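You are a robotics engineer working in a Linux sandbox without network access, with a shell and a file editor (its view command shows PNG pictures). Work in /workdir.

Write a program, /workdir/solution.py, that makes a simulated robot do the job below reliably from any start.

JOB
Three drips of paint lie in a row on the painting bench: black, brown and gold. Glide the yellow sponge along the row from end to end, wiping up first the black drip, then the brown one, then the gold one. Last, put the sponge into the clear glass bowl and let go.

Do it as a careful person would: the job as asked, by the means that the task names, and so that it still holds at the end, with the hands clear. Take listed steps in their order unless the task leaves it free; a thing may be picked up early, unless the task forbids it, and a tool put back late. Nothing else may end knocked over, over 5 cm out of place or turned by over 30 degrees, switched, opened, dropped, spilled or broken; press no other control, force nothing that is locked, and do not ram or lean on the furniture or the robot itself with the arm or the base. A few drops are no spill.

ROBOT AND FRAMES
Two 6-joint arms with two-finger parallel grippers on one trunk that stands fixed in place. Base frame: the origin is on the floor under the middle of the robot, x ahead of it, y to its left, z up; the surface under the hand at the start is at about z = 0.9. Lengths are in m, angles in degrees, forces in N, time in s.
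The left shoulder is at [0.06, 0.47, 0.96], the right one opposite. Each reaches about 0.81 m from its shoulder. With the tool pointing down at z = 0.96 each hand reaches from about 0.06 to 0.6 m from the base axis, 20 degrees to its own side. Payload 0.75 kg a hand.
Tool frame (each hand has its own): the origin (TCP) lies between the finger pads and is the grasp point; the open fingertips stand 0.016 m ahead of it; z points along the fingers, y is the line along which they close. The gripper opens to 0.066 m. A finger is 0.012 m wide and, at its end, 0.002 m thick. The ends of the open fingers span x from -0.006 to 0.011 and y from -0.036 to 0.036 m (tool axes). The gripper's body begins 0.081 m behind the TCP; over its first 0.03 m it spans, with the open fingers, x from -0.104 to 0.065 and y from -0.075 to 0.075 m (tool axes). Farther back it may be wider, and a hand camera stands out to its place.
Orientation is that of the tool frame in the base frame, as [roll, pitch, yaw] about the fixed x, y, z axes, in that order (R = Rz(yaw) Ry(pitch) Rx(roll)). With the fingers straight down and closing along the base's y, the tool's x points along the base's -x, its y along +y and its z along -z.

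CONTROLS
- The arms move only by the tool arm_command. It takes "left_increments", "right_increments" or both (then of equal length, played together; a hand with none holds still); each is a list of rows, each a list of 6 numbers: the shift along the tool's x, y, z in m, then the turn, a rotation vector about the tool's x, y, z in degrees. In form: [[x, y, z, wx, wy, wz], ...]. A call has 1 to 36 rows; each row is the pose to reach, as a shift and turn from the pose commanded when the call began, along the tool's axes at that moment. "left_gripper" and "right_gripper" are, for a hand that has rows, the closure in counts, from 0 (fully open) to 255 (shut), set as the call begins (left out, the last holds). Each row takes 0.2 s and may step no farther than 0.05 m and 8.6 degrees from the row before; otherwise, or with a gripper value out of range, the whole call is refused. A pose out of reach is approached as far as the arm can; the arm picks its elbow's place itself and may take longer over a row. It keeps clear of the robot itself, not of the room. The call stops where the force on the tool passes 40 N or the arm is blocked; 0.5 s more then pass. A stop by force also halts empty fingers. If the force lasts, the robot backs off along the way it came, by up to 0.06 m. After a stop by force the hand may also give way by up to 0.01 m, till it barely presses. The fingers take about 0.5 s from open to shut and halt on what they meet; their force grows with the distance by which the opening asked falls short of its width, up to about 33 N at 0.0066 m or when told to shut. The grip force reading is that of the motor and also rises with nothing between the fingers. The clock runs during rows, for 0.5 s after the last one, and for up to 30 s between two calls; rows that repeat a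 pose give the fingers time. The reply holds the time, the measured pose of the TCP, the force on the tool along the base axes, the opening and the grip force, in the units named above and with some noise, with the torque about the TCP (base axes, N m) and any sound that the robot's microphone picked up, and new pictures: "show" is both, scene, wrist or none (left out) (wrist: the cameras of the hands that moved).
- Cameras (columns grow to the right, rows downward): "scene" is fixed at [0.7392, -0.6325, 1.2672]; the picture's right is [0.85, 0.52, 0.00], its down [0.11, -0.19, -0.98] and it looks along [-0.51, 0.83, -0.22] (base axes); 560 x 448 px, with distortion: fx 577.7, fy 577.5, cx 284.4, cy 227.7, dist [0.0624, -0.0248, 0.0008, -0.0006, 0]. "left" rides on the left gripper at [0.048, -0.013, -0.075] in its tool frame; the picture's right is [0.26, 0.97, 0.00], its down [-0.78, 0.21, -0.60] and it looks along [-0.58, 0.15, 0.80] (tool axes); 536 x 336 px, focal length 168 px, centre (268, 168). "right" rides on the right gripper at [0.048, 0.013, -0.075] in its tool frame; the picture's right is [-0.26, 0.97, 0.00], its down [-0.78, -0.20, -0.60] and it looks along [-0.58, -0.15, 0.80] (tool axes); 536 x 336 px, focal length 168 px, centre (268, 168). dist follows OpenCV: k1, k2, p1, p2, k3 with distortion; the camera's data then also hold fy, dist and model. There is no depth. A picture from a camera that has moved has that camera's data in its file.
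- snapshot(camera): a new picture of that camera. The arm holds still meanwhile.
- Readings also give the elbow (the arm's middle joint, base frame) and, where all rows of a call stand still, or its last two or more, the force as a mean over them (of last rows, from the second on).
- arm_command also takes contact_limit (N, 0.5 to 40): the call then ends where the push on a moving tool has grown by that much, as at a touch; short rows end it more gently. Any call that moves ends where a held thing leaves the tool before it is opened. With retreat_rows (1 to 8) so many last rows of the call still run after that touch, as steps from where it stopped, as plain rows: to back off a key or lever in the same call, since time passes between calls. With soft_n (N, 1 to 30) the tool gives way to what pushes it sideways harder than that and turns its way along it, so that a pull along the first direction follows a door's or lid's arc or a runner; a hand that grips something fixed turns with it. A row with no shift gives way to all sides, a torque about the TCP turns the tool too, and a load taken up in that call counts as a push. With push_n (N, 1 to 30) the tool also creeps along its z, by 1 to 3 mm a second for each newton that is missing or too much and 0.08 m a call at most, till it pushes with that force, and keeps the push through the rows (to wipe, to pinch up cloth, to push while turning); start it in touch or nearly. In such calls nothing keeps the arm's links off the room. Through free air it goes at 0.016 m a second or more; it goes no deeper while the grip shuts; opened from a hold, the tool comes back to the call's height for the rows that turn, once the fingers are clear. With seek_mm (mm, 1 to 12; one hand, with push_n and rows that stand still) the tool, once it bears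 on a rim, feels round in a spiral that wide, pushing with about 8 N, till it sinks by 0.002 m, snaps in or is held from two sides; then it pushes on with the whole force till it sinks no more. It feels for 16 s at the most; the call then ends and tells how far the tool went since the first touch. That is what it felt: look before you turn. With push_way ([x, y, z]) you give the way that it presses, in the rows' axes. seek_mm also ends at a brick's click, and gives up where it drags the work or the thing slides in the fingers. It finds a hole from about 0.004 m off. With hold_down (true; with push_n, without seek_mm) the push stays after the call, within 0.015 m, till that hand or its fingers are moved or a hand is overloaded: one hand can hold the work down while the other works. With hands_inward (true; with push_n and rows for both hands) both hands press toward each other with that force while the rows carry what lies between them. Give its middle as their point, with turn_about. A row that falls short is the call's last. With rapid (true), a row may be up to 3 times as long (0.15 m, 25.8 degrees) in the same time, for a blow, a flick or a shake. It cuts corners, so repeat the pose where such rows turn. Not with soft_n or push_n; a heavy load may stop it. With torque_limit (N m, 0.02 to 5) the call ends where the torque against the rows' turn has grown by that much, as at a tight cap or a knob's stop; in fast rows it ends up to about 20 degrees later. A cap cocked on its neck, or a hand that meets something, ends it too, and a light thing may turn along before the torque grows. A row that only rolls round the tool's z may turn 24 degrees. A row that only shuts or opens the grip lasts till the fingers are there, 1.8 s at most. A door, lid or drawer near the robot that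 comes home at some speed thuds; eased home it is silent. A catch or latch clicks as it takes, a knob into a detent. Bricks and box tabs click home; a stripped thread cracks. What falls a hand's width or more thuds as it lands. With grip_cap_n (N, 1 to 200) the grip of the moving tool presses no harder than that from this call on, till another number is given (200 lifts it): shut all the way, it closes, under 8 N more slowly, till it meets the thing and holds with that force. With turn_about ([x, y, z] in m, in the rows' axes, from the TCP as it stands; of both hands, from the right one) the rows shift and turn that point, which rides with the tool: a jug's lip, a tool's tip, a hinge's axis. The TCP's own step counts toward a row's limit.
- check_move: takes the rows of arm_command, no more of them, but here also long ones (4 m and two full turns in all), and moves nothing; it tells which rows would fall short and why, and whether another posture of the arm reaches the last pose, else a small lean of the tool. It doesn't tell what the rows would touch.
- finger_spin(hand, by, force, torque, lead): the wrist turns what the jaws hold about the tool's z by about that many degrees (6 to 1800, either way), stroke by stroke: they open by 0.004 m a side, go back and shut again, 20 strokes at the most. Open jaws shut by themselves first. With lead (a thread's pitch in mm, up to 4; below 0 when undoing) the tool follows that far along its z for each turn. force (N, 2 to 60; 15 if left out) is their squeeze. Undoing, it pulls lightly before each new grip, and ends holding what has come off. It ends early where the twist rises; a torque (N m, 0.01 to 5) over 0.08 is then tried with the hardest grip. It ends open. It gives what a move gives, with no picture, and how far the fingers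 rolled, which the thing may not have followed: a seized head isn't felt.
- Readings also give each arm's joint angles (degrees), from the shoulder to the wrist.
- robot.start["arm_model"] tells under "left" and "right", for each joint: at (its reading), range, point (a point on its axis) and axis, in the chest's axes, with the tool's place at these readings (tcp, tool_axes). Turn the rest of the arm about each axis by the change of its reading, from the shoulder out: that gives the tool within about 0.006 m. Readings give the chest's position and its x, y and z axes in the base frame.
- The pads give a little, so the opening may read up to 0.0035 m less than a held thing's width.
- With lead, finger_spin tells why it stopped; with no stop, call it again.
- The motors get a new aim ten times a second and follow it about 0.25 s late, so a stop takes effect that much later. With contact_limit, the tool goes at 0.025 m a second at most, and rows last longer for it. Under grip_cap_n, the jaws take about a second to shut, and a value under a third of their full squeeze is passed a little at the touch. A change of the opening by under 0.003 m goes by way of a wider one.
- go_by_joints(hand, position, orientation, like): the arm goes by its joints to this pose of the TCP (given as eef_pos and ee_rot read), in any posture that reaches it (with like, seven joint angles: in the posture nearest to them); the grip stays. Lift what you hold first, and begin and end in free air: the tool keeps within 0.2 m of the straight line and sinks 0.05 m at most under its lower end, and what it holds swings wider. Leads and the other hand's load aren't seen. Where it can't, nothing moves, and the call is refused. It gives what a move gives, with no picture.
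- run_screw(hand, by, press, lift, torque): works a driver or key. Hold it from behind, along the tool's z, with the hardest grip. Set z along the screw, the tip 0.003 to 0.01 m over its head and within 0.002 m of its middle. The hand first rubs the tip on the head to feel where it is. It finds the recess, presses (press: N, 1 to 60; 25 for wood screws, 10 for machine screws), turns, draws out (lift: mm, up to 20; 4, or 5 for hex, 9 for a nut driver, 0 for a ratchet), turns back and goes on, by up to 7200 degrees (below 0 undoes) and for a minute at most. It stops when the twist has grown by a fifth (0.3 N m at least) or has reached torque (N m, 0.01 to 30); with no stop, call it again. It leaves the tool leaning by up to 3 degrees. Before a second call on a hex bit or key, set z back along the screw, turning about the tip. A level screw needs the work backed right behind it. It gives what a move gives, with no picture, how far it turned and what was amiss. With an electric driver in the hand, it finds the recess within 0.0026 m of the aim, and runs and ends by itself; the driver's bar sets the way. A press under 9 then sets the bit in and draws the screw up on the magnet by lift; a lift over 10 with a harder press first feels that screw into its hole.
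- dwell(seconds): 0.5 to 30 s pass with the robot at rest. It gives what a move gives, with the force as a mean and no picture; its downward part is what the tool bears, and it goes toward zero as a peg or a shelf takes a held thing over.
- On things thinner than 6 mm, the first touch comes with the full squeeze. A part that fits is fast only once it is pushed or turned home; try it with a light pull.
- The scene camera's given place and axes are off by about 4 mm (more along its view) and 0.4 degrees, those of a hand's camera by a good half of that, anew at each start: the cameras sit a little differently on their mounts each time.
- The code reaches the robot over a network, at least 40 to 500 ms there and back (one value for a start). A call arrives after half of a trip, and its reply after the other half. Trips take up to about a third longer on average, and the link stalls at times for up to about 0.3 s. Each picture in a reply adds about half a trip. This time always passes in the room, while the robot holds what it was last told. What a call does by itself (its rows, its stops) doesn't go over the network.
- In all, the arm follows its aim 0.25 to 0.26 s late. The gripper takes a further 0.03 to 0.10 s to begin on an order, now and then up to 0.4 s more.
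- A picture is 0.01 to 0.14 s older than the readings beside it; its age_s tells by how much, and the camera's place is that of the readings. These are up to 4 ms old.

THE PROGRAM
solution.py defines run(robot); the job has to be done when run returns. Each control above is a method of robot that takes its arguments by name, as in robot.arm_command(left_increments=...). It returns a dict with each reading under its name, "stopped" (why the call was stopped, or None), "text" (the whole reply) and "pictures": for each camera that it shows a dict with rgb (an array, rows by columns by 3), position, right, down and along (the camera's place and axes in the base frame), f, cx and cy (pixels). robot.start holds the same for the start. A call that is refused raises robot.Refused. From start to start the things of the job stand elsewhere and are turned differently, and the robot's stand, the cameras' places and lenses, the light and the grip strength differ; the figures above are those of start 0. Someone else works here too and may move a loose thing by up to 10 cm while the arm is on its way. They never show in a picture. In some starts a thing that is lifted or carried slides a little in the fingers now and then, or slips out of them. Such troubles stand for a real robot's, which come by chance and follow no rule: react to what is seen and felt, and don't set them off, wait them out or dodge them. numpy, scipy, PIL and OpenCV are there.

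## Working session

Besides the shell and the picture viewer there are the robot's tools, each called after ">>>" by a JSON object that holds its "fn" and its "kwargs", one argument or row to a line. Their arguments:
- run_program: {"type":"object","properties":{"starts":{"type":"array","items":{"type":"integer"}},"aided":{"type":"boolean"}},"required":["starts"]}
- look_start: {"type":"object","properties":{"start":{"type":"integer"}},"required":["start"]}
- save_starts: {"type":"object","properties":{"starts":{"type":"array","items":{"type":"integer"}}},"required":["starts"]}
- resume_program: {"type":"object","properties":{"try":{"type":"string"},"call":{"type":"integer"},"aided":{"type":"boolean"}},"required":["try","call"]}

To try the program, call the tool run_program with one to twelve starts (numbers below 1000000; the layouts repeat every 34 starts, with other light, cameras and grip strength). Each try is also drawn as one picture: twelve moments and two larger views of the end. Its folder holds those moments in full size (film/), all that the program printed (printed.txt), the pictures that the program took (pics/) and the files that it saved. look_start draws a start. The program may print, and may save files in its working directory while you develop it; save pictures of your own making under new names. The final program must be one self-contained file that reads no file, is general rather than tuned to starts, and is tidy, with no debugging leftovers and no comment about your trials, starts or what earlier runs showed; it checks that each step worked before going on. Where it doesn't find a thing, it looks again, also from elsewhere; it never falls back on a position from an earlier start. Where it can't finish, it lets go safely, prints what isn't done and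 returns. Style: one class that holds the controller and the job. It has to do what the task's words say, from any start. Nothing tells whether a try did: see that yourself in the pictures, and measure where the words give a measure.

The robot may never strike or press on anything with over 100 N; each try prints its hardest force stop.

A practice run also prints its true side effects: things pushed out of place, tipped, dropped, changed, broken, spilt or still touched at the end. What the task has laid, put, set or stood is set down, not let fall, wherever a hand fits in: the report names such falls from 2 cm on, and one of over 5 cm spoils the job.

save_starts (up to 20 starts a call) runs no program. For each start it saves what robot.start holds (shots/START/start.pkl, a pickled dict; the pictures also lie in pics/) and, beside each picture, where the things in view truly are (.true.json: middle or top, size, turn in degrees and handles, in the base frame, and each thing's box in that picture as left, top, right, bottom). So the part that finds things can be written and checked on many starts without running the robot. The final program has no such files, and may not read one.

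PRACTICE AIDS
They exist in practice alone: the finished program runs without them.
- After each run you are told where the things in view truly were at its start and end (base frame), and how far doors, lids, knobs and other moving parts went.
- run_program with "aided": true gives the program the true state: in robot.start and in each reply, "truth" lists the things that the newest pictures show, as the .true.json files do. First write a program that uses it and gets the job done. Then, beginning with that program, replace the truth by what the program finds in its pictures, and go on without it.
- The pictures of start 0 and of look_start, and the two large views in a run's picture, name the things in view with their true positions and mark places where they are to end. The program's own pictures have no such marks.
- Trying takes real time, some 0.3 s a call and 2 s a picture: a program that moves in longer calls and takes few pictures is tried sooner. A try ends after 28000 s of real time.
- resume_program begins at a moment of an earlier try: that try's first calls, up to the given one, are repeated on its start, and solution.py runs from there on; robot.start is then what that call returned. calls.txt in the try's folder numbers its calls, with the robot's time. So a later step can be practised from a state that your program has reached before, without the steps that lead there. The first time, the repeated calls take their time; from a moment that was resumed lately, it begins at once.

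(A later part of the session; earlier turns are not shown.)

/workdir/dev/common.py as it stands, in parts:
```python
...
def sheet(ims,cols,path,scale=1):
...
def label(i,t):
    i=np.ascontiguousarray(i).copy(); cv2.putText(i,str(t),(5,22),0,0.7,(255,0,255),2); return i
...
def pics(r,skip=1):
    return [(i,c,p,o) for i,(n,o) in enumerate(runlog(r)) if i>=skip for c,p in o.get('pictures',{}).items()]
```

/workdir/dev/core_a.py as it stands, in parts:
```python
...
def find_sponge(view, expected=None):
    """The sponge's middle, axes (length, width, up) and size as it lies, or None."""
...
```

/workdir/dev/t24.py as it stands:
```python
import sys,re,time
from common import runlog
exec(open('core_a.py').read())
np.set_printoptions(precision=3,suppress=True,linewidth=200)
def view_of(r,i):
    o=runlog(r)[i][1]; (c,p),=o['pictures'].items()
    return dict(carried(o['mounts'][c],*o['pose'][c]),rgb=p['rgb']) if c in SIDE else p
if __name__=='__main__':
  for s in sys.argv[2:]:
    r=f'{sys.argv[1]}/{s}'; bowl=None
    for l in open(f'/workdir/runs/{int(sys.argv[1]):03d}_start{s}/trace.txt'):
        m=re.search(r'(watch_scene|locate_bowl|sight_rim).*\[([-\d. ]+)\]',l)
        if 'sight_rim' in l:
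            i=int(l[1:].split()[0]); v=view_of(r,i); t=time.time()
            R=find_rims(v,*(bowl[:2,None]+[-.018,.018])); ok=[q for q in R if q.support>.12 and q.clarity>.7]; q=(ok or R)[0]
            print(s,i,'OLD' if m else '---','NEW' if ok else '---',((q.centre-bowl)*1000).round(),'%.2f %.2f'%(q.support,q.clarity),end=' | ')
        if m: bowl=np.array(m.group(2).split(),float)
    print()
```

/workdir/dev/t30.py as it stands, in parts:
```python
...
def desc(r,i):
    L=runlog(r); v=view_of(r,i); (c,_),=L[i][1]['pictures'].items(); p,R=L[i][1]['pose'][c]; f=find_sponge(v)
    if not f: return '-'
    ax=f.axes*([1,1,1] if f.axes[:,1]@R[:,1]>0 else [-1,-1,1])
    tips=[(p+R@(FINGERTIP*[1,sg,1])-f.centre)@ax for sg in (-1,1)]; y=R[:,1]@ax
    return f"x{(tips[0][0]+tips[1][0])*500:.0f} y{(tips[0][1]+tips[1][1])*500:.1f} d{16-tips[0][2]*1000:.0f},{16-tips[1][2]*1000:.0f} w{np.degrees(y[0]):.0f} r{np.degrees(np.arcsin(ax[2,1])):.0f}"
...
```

```bash
cd /workdir/dev; ./tr 24 26 128 160 | cut -c1-130 | tail -32; python3 - <<'E'
from t30 import *
import common
r='24/26'; ids=[i for i,c,p,o in common.pics(r) if 135<=i<=160]
print([(i,desc(r,i)) for i in ids])
sheet([label(view_of(r,i)['rgb'][0:280,110:410],i) for i in ids[-5:]],5,'/workdir/out/a.png',1.05)
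E
```

```text
131 . l 1 [0.5773,0.3113,0.9258] [177.8,-3.0,158.8] F [-21.0,5.9,-0.5] 0.0483 3.7 [0.572,0.309,0.925]
132 pick (left,0,-22.327,1) -> True 
133 . l 1 [0.5777,0.3121,0.9459] [177.7,-3.1,158.8] F [-18.5,5.8,-6.3] 0.0479 2.7 [0.573,0.311,0.937]
134 . l 1 [0.5786,0.3116,0.9293] [177.8,-2.6,158.7] F [20.0,-5.8,6.2] 0.0479 3.3 [0.575,0.312,0.927]
135 . l 1 [0.5782,0.312,0.9232] [177.7,-2.7,159.2] F [7.4,-2.1,4.1] 0.0479 3.0 [0.574,0.312,0.925]
136 . l 1 [0.5787,0.3122,0.9317] [177.7,-2.7,159.2] F [-16.2,6.0,-4.8] 0.0479 3.3 [0.575,0.312,0.929]
137 . l 1 [0.5787,0.3122,0.9321] [177.6,-2.7,159.2] F [4.8,-1.3,3.9] 0.0479 2.6 [0.575,0.312,0.929]
138 . l 1 [0.577,0.3125,0.9251] [177.7,-3.1,159.2] F [-9.3,3.6,-5.1] 0.0661 0.7 [0.574,0.313,0.925]
140 SS 0.002 
141 . l 1 [0.5789,0.3151,0.9268] [179.8,-1.2,158.7] F [24.8,-6.6,1.1] 0.0661 0.4 [0.575,0.315,0.927]
141 miss [-0. -1. -9.]
142 . l 2 [0.5802,0.3166,0.9396] [174.3,0.2,159.4] F [27.5,-8.4,3.6] 0.0661 0.4 [0.576,0.316,0.939]
143 . l 2 [0.5777,0.3139,0.9432] [168.2,-0.2,159.2] F [25.0,-9.2,0.1] 0.0661 0.3 [0.573,0.313,0.942]
144 . l 1 [0.5774,0.3137,0.9469] [162.9,0.0,159.0] F [17.0,-7.7,1.3] 0.0661 0.3 [0.573,0.313,0.945]
145 free_fingertips (left) -> [True True] 
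146 . l 1 [0.5761,0.3052,0.9513] [162.7,0.5,158.8] F [-17.3,7.7,-6.2] 0.0661 0.5 [0.572,0.305,0.949]
147 . l 1 [0.5751,0.3017,0.9608] [163.1,0.5,159.3] F [-22.9,10.7,-5.4] 0.0661 0.2 [0.571,0.301,0.959]
148 . l 1 [0.5743,0.3016,0.97] [162.9,-0.1,159.0] F [-20.0,10.1,-5.4] 0.0661 0.5 [0.57,0.301,0.968]
149 free_fingertips (left) -> [True True] 
149 let_go (left,0,{[0.574 0.316 0.914] [0. 0. -20.9]}) -> None 
150 . l 3 [0.5314,0.3197,1.0485] [163.0,-0.9,158.9] F [21.3,-9.8,6.4] 0.0661 0.6 [0.527,0.32,1.047]
151 . l 4 [0.5507,0.3151,1.0552] [156.8,18.6,151.6] F [17.3,-8.3,4.8] 0.0661 0.0 [0.546,0.315,1.054]
152 . l 2 [0.5534,0.314,1.0211] [156.5,19.2,151.1] F [2.2,-0.9,6.0] 0.0661 0.1 [0.549,0.313,1.019]
153 SS inf 
153 pick (left,20,-20.911,1) -> False 
154 watch_scene () -> view [0.443 -0.392 0.979]
155 . l 2 [0.5545,0.3128,1.0516] [156.5,18.7,150.8] F [-2.7,2.4,-8.0] 0.0661 0.3 [0.55,0.313,1.05]
156 . l 4 [0.4953,0.337,1.1593] [179.9,20.0,165.1] F [1.3,-0.7,-7.1] 0.0661 0.3 [0.492,0.336,1.16]
157 . l 1 [0.4928,0.3367,1.1633] [-179.7,20.1,165.5] F [10.9,-3.7,4.8] 0.0661 0.8 [0.489,0.336,1.165]
158 look_at (left,[0.574 0.315 0.925],0.250) -> view 
159 . l 3 [0.4999,0.412,1.1626] [-179.7,19.8,164.8] F [11.2,-1.7,4.4] 0.0661 0.1 [0.496,0.412,1.164]
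160 . l 1 [0.4992,0.4127,1.1696] [-179.7,20.3,165.1] F [-1.2,0.4,-8.7] 0.0661 0.2 [0.496,0.413,1.171]Traceback (most recent call last):
  File "<stdin>", line 4, in <module>
  File "/workdir/dev/t30.py", line 4, in desc
    L=runlog(r); v=view_of(r,i); (c,_),=L[i][1]['pictures'].items(); p,R=L[i][1]['pose'][c]; f=find_sponge(v)
                                                                         ~~~~~~~~~~~~~~~^^^
KeyError: 'scene'
```

View /workdir/out/a.png

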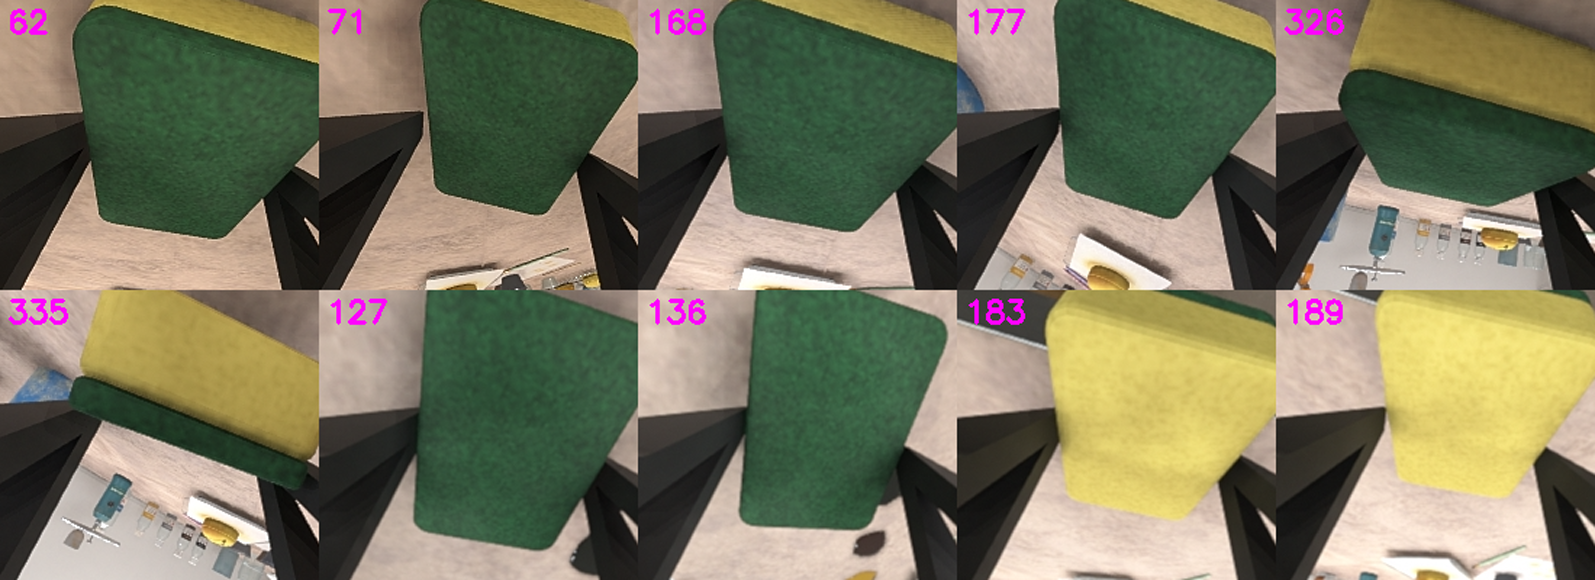

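```bash
cd /workdir/dev; ./tr 24 26 113 131 | cut -c1-125; python3 - <<'E'
from t30 import *
import common
r='24/26'; ids=[i for i,c,p,o in common.pics(r) if 112<=i<=150 and c!='scene']
print([(i,desc(r,i),find_sponge(view_of(r,i)) and (find_sponge(view_of(r,i)).size[1],round(find_sponge(view_of(r,i)).error,2))) for i in ids])
sheet([label(view_of(r,i)['rgb'][0:280,110:410],i) for i in ids[-5:]],5,'/workdir/out/a.png',1.05)
E
```

```text
113 . l 1 [0.5672,0.3188,0.9671] [-161.0,37.3,169.9] F [-0.4,-0.1,-8.9] 0.0661 0.0 [0.57,0.305,0.916]
114 free_fingertips (left) -> [True True] 
114 let_go (left,40,{[0.562 0.304 0.912] [0. 0. -22.4]}) -> None 
115 . l 3 [0.5674,0.3185,1.0535] [-160.9,37.3,169.8] F [0.3,-1.2,-7.7] 0.0661 0.0 [0.57,0.305,0.916]
116 . l 10 [0.5326,0.3158,1.0595] [157.8,0.2,157.7] F [-19.5,10.7,-9.7] 0.0661 0.0 [0.57,0.305,0.916]
117 . l 3 [0.5697,0.2959,1.0106] [157.6,-0.1,157.2] F [-22.3,11.1,-5.6] 0.0661 0.1 [0.57,0.305,0.916]
118 SS 0.004 
119 . l 1 [0.5712,0.291,0.9982] [156.6,-2.0,157.9] F [-26.0,13.9,-8.2] 0.0661 0.0 [0.57,0.305,0.916]
120 . l 1 [0.5694,0.2916,0.973] [156.1,-2.9,157.5] F [28.0,-14.4,3.6] 0.0661 0.1 [0.57,0.305,0.916]
120 miss [1. -0. -10.]
121 SS 0.002 
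122 . l 1 [0.5688,0.29,0.9695] [157.0,-2.0,157.2] F [27.8,-14.6,3.8] 0.0661 0.0 [0.57,0.305,0.916]
123 . l 1 [0.5706,0.2954,0.9556] [158.1,-1.8,157.4] F [25.6,-13.2,3.6] 0.0661 0.0 [0.57,0.305,0.916]
124 . l 1 [0.5725,0.3007,0.9521] [161.4,-2.1,157.1] F [14.1,-7.5,0.4] 0.0661 0.0 [0.57,0.305,0.916]
125 . l 1 [0.5766,0.3059,0.9499] [166.2,-1.6,157.1] F [3.0,-1.6,-5.9] 0.0661 0.1 [0.573,0.309,0.917]
126 . l 2 [0.5776,0.3109,0.9523] [172.3,-1.7,157.6] F [-10.8,3.4,-6.2] 0.0661 0.0 [0.573,0.311,0.917]
127 . l 2 [0.5793,0.3143,0.9445] [177.9,-1.3,157.4] F [4.1,-2.3,6.3] 0.0661 0.1 [0.574,0.312,0.916]
128 SS 0.008 
129 . l 1 [0.5779,0.3127,0.9342] [178.3,-2.1,158.8] F [0.3,-1.1,7.4] 0.0661 0.0 [0.573,0.31,0.918]
130 . l 1 [0.5772,0.3111,0.9279] [178.1,-2.8,158.6] F [-14.3,4.0,2.0] 0.0661 0.0 [0.572,0.308,0.922]
131 . l 1 [0.5773,0.3113,0.9258] [177.8,-3.0,158.8] F [-21.0,5.9,-0.5] 0.0483 3.7 [0.572,0.309,0.925]
[(114, 'x-0 y13.7 d-34,-14 w-2 r2', (0.065, np.float64(0.14))), (118, 'x-1 y-4.0 d-47,-72 w-0 r2', (0.065, np.float64(0.18))), (121, 'x-1 y-7.7 d-10,-35 w0 r2', (0.065, np.float64(0.17))), (128, 'x0 y2.6 d6,6 w1 r2', (0.065, np.float64(0.24))), (140, 'x-2 y-7.2 d20,45 w-0 r23', (0.065, np.float64(0.26))), (145, 'x-1 y-5.8 d21,44 w-1 r37', (0.065, np.float64(0.21))), (149, '-', None)]
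```

View /workdir/out/a.png

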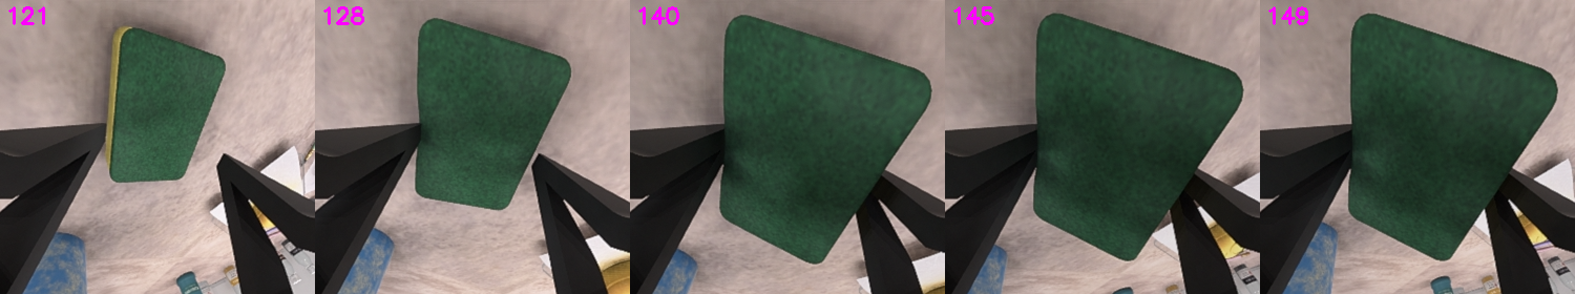

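```bash
cd /workdir/dev && wc -l core_a.py core_b.py dbg.py && cat core_a.py
```

```text
  400 core_a.py
  677 core_b.py
   60 dbg.py
 1137 total
"""Wipe a row of three paint drips with the sponge, then put the sponge into the glass bowl.

The scene camera gives the layout. The sponge is about as wide as the jaws open and the arms
are soft, so gripping and placing are steered by the hand cameras, relative to the fingers.
Where one arm cannot do the next step, the sponge is handed over by way of the bench.
"""
from itertools import cycle, islice, permutations, product
from types import SimpleNamespace as Record

import cv2
import numpy as np
from scipy import ndimage
from scipy.optimize import least_squares
from scipy.spatial.transform import Rotation

UP = np.array([0.0, 0.0, 1.0])
SIDE = {"left": 1, "right": -1}

# The things of the job (m).
BENCH_Z = 0.9
SPONGE_FLAT = (0.095, 0.065, 0.032)
SPONGE_ON_EDGE = (0.095, 0.032, 0.065)
SCOURER = 0.006                     # thickness of the sponge's green layer
RIM_RADIUS = 0.0635
RIM_Z = BENCH_Z + 0.079
SEAT_DEPTH = 0.062                  # under the rim, where the bowl is as narrow as the sponge

# The robot (m). Tool-frame figures are the left hand's; the right one is its mirror image.
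UPPER_ARM, FOREARM, HAND = 0.306, 0.300, 0.200
WRIST_REACH, WRIST_BEND = 0.595, 121
JAWS_OPEN = 0.066
ROW_SHIFT, ROW_TURN = 0.048, 8.3    # the most that one row may hold
FRICTION_LAG = np.array([0.05, 0.75, 0, 0.45, 0.1, 0.3, 0.25])      # degrees by which a moving joint trails
FINGERTIP = np.array([0.005, 0.034, 0.018])
FINGER_EDGES = np.array([
    [[0.0172, -0.034, -0.0087], [0.0079, -0.034, 0.0181], [-0.0035, -0.034, 0.0185], [-0.0057, -0.034, 0.0041]],
    [[-0.0081, 0.034, -0.0079], [-0.0026, 0.034, 0.0178], [0.0080, 0.034, 0.0173], [0.0153, 0.034, -0.0070]]])
GRIP_DEPTH = 0.021                  # of the fingertips under the sponge's top
SQUEEZE = 0.73                      # share of its width to which the sponge is pinched
LEANS = (0, 10, 20, 30, 35, 40, 45, 50)
WIPE_N = 4
# The open fingers' way round the sponge and off it: the lower tip's depth, the roll, the shift across.
APPROACH = ((-0.035, 22, -0.006), (-0.02, 22, -0.006))
ROLL_IN = ((-0.005, 21, -0.006), (0.007, 20, -0.004), (0.009, 17, 0.002), (0.009, 12, 0.005), (0.009, 6, 0.008),
           (0.012, 0, 0.010))
ROLL_OUT = ((0.012, 0, 0.002), (0.011, 6, 0.004), (0.011, 12, 0.005), (0.011, 17, 0.005))
SLIP_OFF = ((0.009, 17, -0.003), (0, 17, -0.006), (-0.014, 17, -0.006))
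ROLL_BACK = ((0.011, 8, 0.005), (0.014, 0, 0.005), (GRIP_DEPTH, 0, 0.003))
# The stroke's length before the black drip and past the gold one. The first pair is reach to spare.
STROKE_MARGINS = ((0.085, 0.06), (0.07, 0.045), (0.07, 0.03), (0.04, 0.025), (0.01, 0.005))


# ---------------------------------------------------------------- geometry

def unit(vectors):
    return vectors / (np.linalg.norm(vectors, axis=-1, keepdims=True) + 1e-12)


def apart(a, b):
    """Distance along the bench."""
    return np.linalg.norm((a - b)[..., :2], axis=-1)


def wrap(degrees):
    return (degrees + 180) % 360 - 180


def bearing(vector):
    return np.degrees(np.arctan2(vector[1], vector[0]))


def turn(axis, degrees):
    return Rotation.from_euler(axis, degrees, degrees=True).as_matrix()


def tool_axes(heading, lean):
    """Fingers down, then leant by `lean` degrees so that they point toward `heading`."""
    return turn("z", heading) @ turn("y", 180 - lean)


def jacobian(model, angles):
    """The TCP's shift and turn per degree of each joint, in the chest's axes."""
    points, axes = np.vstack([model["point"], model["tcp"]]), np.array(model["axis"])
    for k, angle in enumerate(angles - model["at"]):
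        swing = Rotation.from_rotvec(angle * axes[k], degrees=True)
        points[k:], axes[k:] = points[k] + swing.apply(points[k:] - points[k]), swing.apply(axes[k:])
    return np.radians(np.hstack([np.cross(axes, points[-1] - points[:-1]), axes]).T)


def grid(z, step, x=(0.15, 0.8), y=(-0.65, 0.65)):
    xs, ys = np.meshgrid(np.arange(*x, step), np.arange(*y, step), indexing="ij")
    return np.stack([xs, ys, np.full_like(xs, z)], -1)


def circle(radius, count):
    angles = np.linspace(0, 2 * np.pi, count, endpoint=False)
    return radius * np.stack([np.cos(angles), np.sin(angles), np.zeros(count)], 1)


def sponge_shape(size, depth):
    """Points whose convex hull is the upper `depth` of the rounded sponge, about its middle."""
    corner, bevel = 0.008, 0.0017
    around = circle(1, 20) @ turn("z", 9)
    middles = np.sign(around) * (np.array(size) / 2 - corner)
    levels = ((0, bevel), (0.3 * bevel, 0.3 * bevel), (bevel, 0), (depth, 0))
    return np.vstack([middles + (corner - inset) * around + (size[2] / 2 - down) * UP
                      for down, inset in levels])


def hand_shape():
    """Points on the outside of the hand (fingers, rail, camera, motor), in the tool frame."""
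    slices = ((0.018, -0.01, 0.011, 0.036), (-0.02, -0.015, 0.018, 0.055), (-0.05, -0.025, 0.025, 0.068),
              (-0.075, -0.04, 0.035, 0.075), (-0.11, -0.04, 0.035, 0.075), (-0.065, 0.03, 0.065, 0.03),
              (-0.11, -0.104, 0.065, 0.03), (-0.16, -0.04, 0.04, 0.04), (-0.21, -0.04, 0.04, 0.04))
    return np.array([(x, y, z) for z, low, high, half in slices
                     for x in np.linspace(low, high, 3) for y in np.linspace(-half, half, 5)])


# ---------------------------------------------------------------- cameras

def project(view, points):
    offset = points - view["position"]
    depth = np.maximum(offset @ view["along"], 1e-3)
    x, y = offset @ view["right"] / depth, offset @ view["down"] / depth
    if "dist" in view:
        k1, k2, p1, p2, k3 = view["dist"]
        x, y = np.clip(x, -0.9, 0.9), np.clip(y, -0.9, 0.9)
        r2 = x * x + y * y
        gain = 1 + r2 * (k1 + r2 * (k2 + r2 * k3))
        x, y = (x * gain + 2 * p1 * x * y + p2 * (r2 + 2 * x * x),
                y * gain + p1 * (r2 + 2 * y * y) + 2 * p2 * x * y)
    return np.stack([view["f"] * x + view["cx"], view.get("fy", view["f"]) * y + view["cy"]], -1) - 0.5


def on_plane(view, pixels, z):
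    """Where the rays through the pixels meet the level plane at height z."""
    lens = np.array([[view["f"], 0, view["cx"]], [0, view.get("fy", view["f"]), view["cy"]], [0, 0, 1]])
    xy = cv2.undistortPoints(pixels.reshape(-1, 1, 2) + 0.5, lens, np.array(view.get("dist", np.zeros(5))))[:, 0]
    rays = xy[:, :1] * view["right"] + xy[:, 1:] * view["down"] + view["along"]
    return view["position"] + rays * (z - view["position"][2]) / np.minimum(rays[:, 2:], -1e-3)


def sample(image, pixels):
    """The image at a table of pixel places; 0 outside it."""
    pixels = pixels.astype(np.float32)
    return cv2.remap(image.astype(np.float32), pixels[..., 0], pixels[..., 1], cv2.INTER_LINEAR)


def carried(mount, position, axes):
    """A hand camera's view in the base frame, for this pose of its tool."""
    return dict(mount, position=position + axes @ mount["position"],
                **{name: axes @ mount[name] for name in ("right", "down", "along")})


def calibrate_mount(picture, side):
    """A hand camera in its tool frame, shifted till the open fingers lie where they are seen."""
    mount = dict(position=np.array([0.0477, -0.0126 * side, -0.075]),
                 right=np.array([0.2561 * side, 0.9667, 0.0]),
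                 down=np.array([-0.7758, 0.2055 * side, -0.5965]),
                 along=np.array([-0.5766, 0.1528 * side, 0.8026]),
                 f=picture["f"], cx=picture["cx"], cy=picture["cy"], on_hand=True)
    shares = np.linspace(0.2, 0.8, 8)[:, None]
    spans = [span for edge in FINGER_EDGES * [1, side, 1] for span in zip(edge, edge[1:])]
    points = np.vstack([a + shares * (b - a) for a, b in spans])
    normals = unit(np.repeat([project(mount, b) - project(mount, a) for a, b in spans], len(shares), 0))
    normals = normals[:, ::-1] * [side, -side]

    def misfit(shift, found, sharp):
        return np.r_[((project(mount, points - shift) - found) * normals).sum(1)[sharp], shift / 0.004]

    shift = np.zeros(3)
    for reach in (12, 5, 3):
        steps = np.arange(-reach, reach + 0.01, 0.25)
        expected = project(mount, points - shift)
        profiles = sample(picture["rgb"].mean(2), expected[:, None] + normals[:, None] * steps[:, None])
        rise = ndimage.gaussian_filter1d(profiles, 3, axis=1, order=1, mode="nearest")
        found = expected + normals * steps[rise.argmax(1)][:, None]
        shift = least_squares(misfit, shift, loss="cauchy", f_scale=reach / 6, x_scale=0.001,
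                              args=(found, rise.max(1) > 2)).x
    return dict(mount, position=mount["position"] + shift)


# ---------------------------------------------------------------- finding things

def colour_masks(rgb):
    """Which pixels are green, which yellow, and which as dark as the robot."""
    r, g, b = cv2.split(cv2.GaussianBlur(rgb.astype(np.float32), (0, 0), 0.7))
    green = (g > 1.15 * r + 3) & (g > 1.08 * b + 2)
    yellow = (g > 1.45 * b + 4) & (r < 1.45 * g) & ~green
    return green, yellow, (r < 0.45 * np.percentile(r, 75)) & ~green & ~yellow


def tint(view, points):
    """How much lighter, redder and bluer than the bench a table of points looks (log ratios)."""
    plain = view["rgb"] * ~np.any(colour_masks(view["rgb"]), 0)[..., None]
    bench = sample(plain, project(view, grid(BENCH_Z, 0.01, (0.28, 0.58), (-0.45, 0.45))))
    bench = bench[bench.min(-1) > 50]
    reference = np.median(bench, 0) if len(bench) else view["rgb"].mean((0, 1))
    r, g, b = np.moveaxis(np.log((sample(view["rgb"], project(view, points)) + 8) / (reference + 8)), -1, 0)
    return g, r - g, b - g


def bare_bench(light, red, blue):
    return (light > -0.4) & (light < 0.3) & (abs(red) < 0.055) & (abs(blue) < 0.1)


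def stands_on_bench(view, place):
    around = np.r_[place[:2], BENCH_Z] + circle(0.09, 24)
    return bare_bench(*tint(view, around[None])).mean() > 0.15


def blobs(mask, least):
    """The connected parts of a mask, largest first."""
    _, labels, stats, _ = cv2.connectedComponentsWithStats(mask.astype(np.uint8))
    areas = stats[1:, cv2.CC_STAT_AREA]
    return [labels == 1 + k for k in np.argsort(-areas) if areas[k] >= least]


def outline(rgb, mask, hidden):
    """Sub-pixel points on a blob's edge, without those where something may hide it."""
    contour = max(cv2.findContours(mask.astype(np.uint8), cv2.RETR_EXTERNAL, cv2.CHAIN_APPROX_NONE)[0], key=len)
    points = ndimage.gaussian_filter1d(contour[:, 0].astype(float), 1.5, axis=0, mode="wrap")
    normals = unit(np.roll(points, -1, 0) - np.roll(points, 1, 0))[:, ::-1] * [-1, 1]
    steps = np.arange(-2.0, 4.01, 0.5)
    places = points[:, None] + normals[:, None] * steps[:, None]
    profiles = sample(rgb, places)
    outer = profiles[:, -2:].mean(1, keepdims=True)
    change = profiles[:, :2].mean(1, keepdims=True) - outer
    inside = np.clip(((profiles - outer) * change).sum(2) / ((change ** 2).sum(2) + 1e-6), 0, 1)
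    points = points + normals * (steps[0] - 0.25 + 0.5 * inside.sum(1))[:, None]
    return points[sample(~hidden, places[:, -2:]).min(1) > 0.9]


def hull_distance(corners, points):
    """How far the points lie outside the convex hull of the corners."""
    hull = corners[cv2.convexHull(corners.astype(np.float32), returnPoints=False)[:, 0]]
    normals = unit(np.roll(hull, -1, 0) - hull)[:, ::-1] * [1, -1]
    return (points @ normals.T - (hull * normals).sum(1)).max(1)


def fit_sponge(view, mask, hidden, size, depth, expected=None):
    """The pose in which the sponge's upper `depth` has this blob's outline, or None."""
    spots = on_plane(view, np.argwhere(mask)[::3, ::-1], BENCH_Z + size[2] - depth / 2)
    box_middle, _, box_yaw = cv2.minAreaRect(1000 * spots[:, :2].astype(np.float32))
    middle = np.r_[np.divide(box_middle, 1000), BENCH_Z + size[2] / 2]
    edge = outline(view["rgb"], mask, hidden)
    guesses = [np.r_[expected.centre, 0, 0, bearing(expected.axes[:, 0])]] if expected else []
    if 0.015 < np.median(apart(spots, middle)) < 0.08 and 0.1 < middle[0] < 0.75 and abs(middle[1]) < 0.6:
        guesses += [np.r_[middle, 0, 0, box_yaw + more] for more in (0, 45, 90, 135)]
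    if len(edge) < 30 or not guesses:
        return None
    edge = edge[::1 + len(edge) // 200]
    shape = sponge_shape(size, depth)
    height_slack, tilt_slack = (0.03, 0.2) if "on_hand" in view else (0.002, 0.005)

    def pose(values):
        return values[:3], Rotation.from_rotvec([*values[3:5], 0]).as_matrix() @ turn("z", values[5])

    def corners(values):
        centre, axes = pose(values)
        return project(view, centre + shape @ axes.T)

    def misfit(values, stiffness):
        level = np.r_[(values[2] - middle[2]) / height_slack, values[3:5] / tilt_slack]
        return np.r_[hull_distance(corners(values), edge), stiffness * level]

    def solve(values, stiffness, rounds):
        return least_squares(misfit, values, loss="soft_l1", f_scale=0.3 * stiffness ** 0.5, max_nfev=rounds,
                             x_scale=[0.001, 0.001, 0.001, 0.02, 0.02, 1], args=(stiffness,))

    rough = min((solve(guess, 30, 15) for guess in guesses), key=lambda fit: fit.cost)
    fit = solve(rough.x, 1, 40)
    centre, axes = pose(fit.x)
    hull = cv2.convexHull(np.rint(corners(fit.x)).astype(np.int32))
    in_sight = (cv2.fillConvexPoly(np.zeros(mask.shape, np.uint8), hull, 1) > 0) & ~hidden
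    top = centre + (grid(0.5, 0.1, (-0.45, 0.5), (-0.45, 0.5)) * size) @ axes.T
    error = np.abs(fit.fun).mean() / (0.4 + 0.004 * np.sqrt(mask.sum()))
    if (error > 1 or sample(~hidden, project(view, top)).mean() < 0.45 or mask[in_sight].sum() <= 0.8 * in_sight.sum()
            or axes[2, 2] < 0.7 or not -0.035 < centre[2] - middle[2] < 0.09):
        return None
    return Record(centre=centre, axes=axes, size=size, error=error)


def find_sponge(view, expected=None):
    """The sponge's middle, axes (length, width, up) and size as it lies, or None."""
    green, yellow, dark = colour_masks(view["rgb"])
    fits = [fit_sponge(view, blob, dark, SPONGE_FLAT, SCOURER, expected) for blob in blobs(green, 120)[:4]]
    if not any(fits):
        whole = ndimage.binary_closing(green | yellow, np.ones((3, 3)))
        fits = [fit_sponge(view, blob, dark, size, size[2] - 0.001, expected)
                for blob in blobs(whole, 200)[:4] for size in (SPONGE_FLAT, SPONGE_ON_EDGE)]
        fits = [fit for fit in fits if fit and (expected and apart(fit.centre, expected.centre) < 0.03
                                                or stands_on_bench(view, fit.centre))]
    return min(filter(None, fits), key=lambda fit: fit.error, default=None)


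def slide_along(view, centre, axes, size):
    """How far along its length a pinched sponge lies from this pose, judged by its two ends."""
    green, yellow, dark = colour_masks(view["rgb"])
    top = grid(size[2] / 2, 0.001, (-0.085, 0.085), (-0.3 * size[1], 0.3 * size[1]))
    pixels = project(view, centre + top @ axes.T)
    covered = top[sample(green | yellow, pixels).mean(1) > np.maximum(sample(~dark, pixels).mean(1), 0.3) / 2, 0, 0]
    if len(covered) < 50 or np.ptp(covered) > 1.3 * size[0]:
        return 0.0
    # The near end lies right under the camera, so it tells more than the far one.
    return np.average([covered[0] + size[0] / 2, covered[-1] - size[0] / 2], weights=[3, 1])


def rides_along(first, second):
    """Whether the sponge has kept its place in the picture between two views from a moving hand."""
    masks = [blobs(np.any(colour_masks(view["rgb"])[:2], 0), 3000)[:1] for view in (first, second)]
    return all(map(len, masks)) and np.all(masks, 0).sum() > 0.9 * np.any(masks, 0).sum()


def find_drips(view):
    """Dark or golden patches of a drip's size that have bare bench all round."""
    step = 0.002
    places = grid(BENCH_Z, step)
    light, red, blue = tint(view, places)
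    marked = ndimage.binary_opening(ndimage.binary_closing(~bare_bench(light, red, blue), iterations=2), iterations=2)
    drips = []
    for blob in blobs(marked, 0.0008 / step ** 2):
        narrow, wide = 4 * np.sqrt(np.linalg.eigvalsh(np.cov(places[blob][:, :2].T)))
        golden = np.percentile(blue[blob], 30) < -0.25
        if narrow > 0.03 and wide < 0.075 and (golden or np.percentile(light[blob], 30) < -0.5):
            drips.append(Record(centre=places[blob].mean(0), golden=golden, red=np.median(red[blob])))
    return drips


def find_row(drips):
    """The middles of the black, the brown and the gold drip, or None."""
    rows = []
    for black, brown, gold in permutations(drips, 3):
        crooked = apart(brown.centre, (black.centre + gold.centre) / 2)
        if (gold.golden and not black.golden and not brown.golden and brown.red > black.red - 0.05
                and crooked < 0.025 and 0.1 < apart(black.centre, gold.centre) < 0.3):
            rows.append((crooked, np.array([black.centre, brown.centre, gold.centre])))
    return min(rows, key=lambda row: row[0])[1] if rows else None


def ridge_map(view):
    """Per pixel the curvature (xx, xy, yy) of the blue channel, and whether the view is free."""
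    blue = np.log(view["rgb"][..., 2].astype(np.float32) + 20)
    curvature = [ndimage.gaussian_filter(blue, 1.2, order=order) for order in ((0, 2), (1, 1), (2, 0))]
    free = ~np.any(colour_masks(view["rgb"]), 0) if "on_hand" in view else np.ones(blue.shape, bool)
    return np.dstack(curvature + [ndimage.binary_erosion(free, iterations=4)]).astype(np.float32)


def ridge(samples, tangents):
    """From -1 to 1: how clearly a thin bright line runs along the tangents."""
    x, y = np.moveaxis(unit(tangents), -1, 0)
    xx, xy, yy, free = np.moveaxis(samples, -1, 0)
    across = xx * y * y - 2 * xy * x * y + yy * x * x
    return free * np.tanh(-120 * (across + 0.5 * abs(xx + yy - across)))


def find_rims(view, x=(0.2, 0.72), y=(-0.58, 0.32)):
    """Thin bright rings of the size and height of the bowl's rim with their middle in this area, clearest first."""
    step, border, ridges = 0.002, 38, ridge_map(view)
    scales = np.linspace(0.88, 1.12, 9) if "on_hand" in view else (0.97, 1, 1.03)
    places = grid(RIM_Z, step, *(np.array([x, y]) + [-border * step, border * step]))
    pixels = project(view, places).astype(np.float32)
    samples, (along_x, along_y) = sample(ridges, pixels), np.gradient(pixels, axis=(0, 1))
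    votes = np.zeros((len(scales), *places.shape[:2]), np.float32)
    for out in circle(1, 48)[:24, :2].astype(np.float32):
        lines = cv2.dilate(ridge(samples, along_y * out[0] - along_x * out[1]), np.ones((2, 2)))
        lines -= 0.4 * samples[..., 3]
        for layer, scale in zip(votes, scales):
            shift = np.rint(scale * RIM_RADIUS / step * out).astype(int)
            layer += np.roll(lines, shift, (0, 1)) + np.roll(lines, -shift, (0, 1))
    votes, places = votes[:, border:-border, border:-border], places[border:-border, border:-border]
    nudges = np.array(list(product(range(-2, 3), repeat=3)))
    rims = []
    for _ in range(8):
        layer, row, column = np.unravel_index(votes.argmax(), votes.shape)
        votes[:, apart(places, places[row, column]) < min(0.015, np.ptp(x) / 8)] = -np.inf
        sight = (places[row, column] - view["position"]) / scales[layer]
        centre = view["position"] + sight
        for size in (1, 0.4):
            centres = centre + size * nudges @ np.array([[0.001, 0, 0], [0, 0.001, 0], 0.008 * sight])
            ring = project(view, centres[:, None] + circle(RIM_RADIUS, 96))
            on_ring = sample(ridges, ring)
            support = ridge(on_ring, np.roll(ring, 1, 1) - np.roll(ring, -1, 1)).mean(1)
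            best = support.argmax()
            centre, seen = centres[best], on_ring[best, :, 3].mean()
        rims.append(Record(centre=centre, support=support[best], clarity=support[best] / max(seen, 0.01)))
    return sorted(rims, key=lambda rim: -rim.support)


def find_bowl(view):
    """The middle of the bowl's rim: a ring over a patch where the bench shows through, greyed."""
    for rim in find_rims(view):
        if rim.support < 0.5 or rim.clarity < (0.75 if "on_hand" in view else 0.6):
            continue
        centre = on_plane(view, project(view, rim.centre), RIM_Z)[0]
        foot = grid(BENCH_Z + 0.015, 0.008, (-0.028, 0.03), (-0.028, 0.03)) + centre * [1, 1, 0]
        light, red, blue = (np.median(part) for part in tint(view, foot))
        if -0.45 < light < 0.05 and -0.115 < red < -0.012 and -0.03 < blue < 0.04 and stands_on_bench(view, centre):
            return centre
    return None
```

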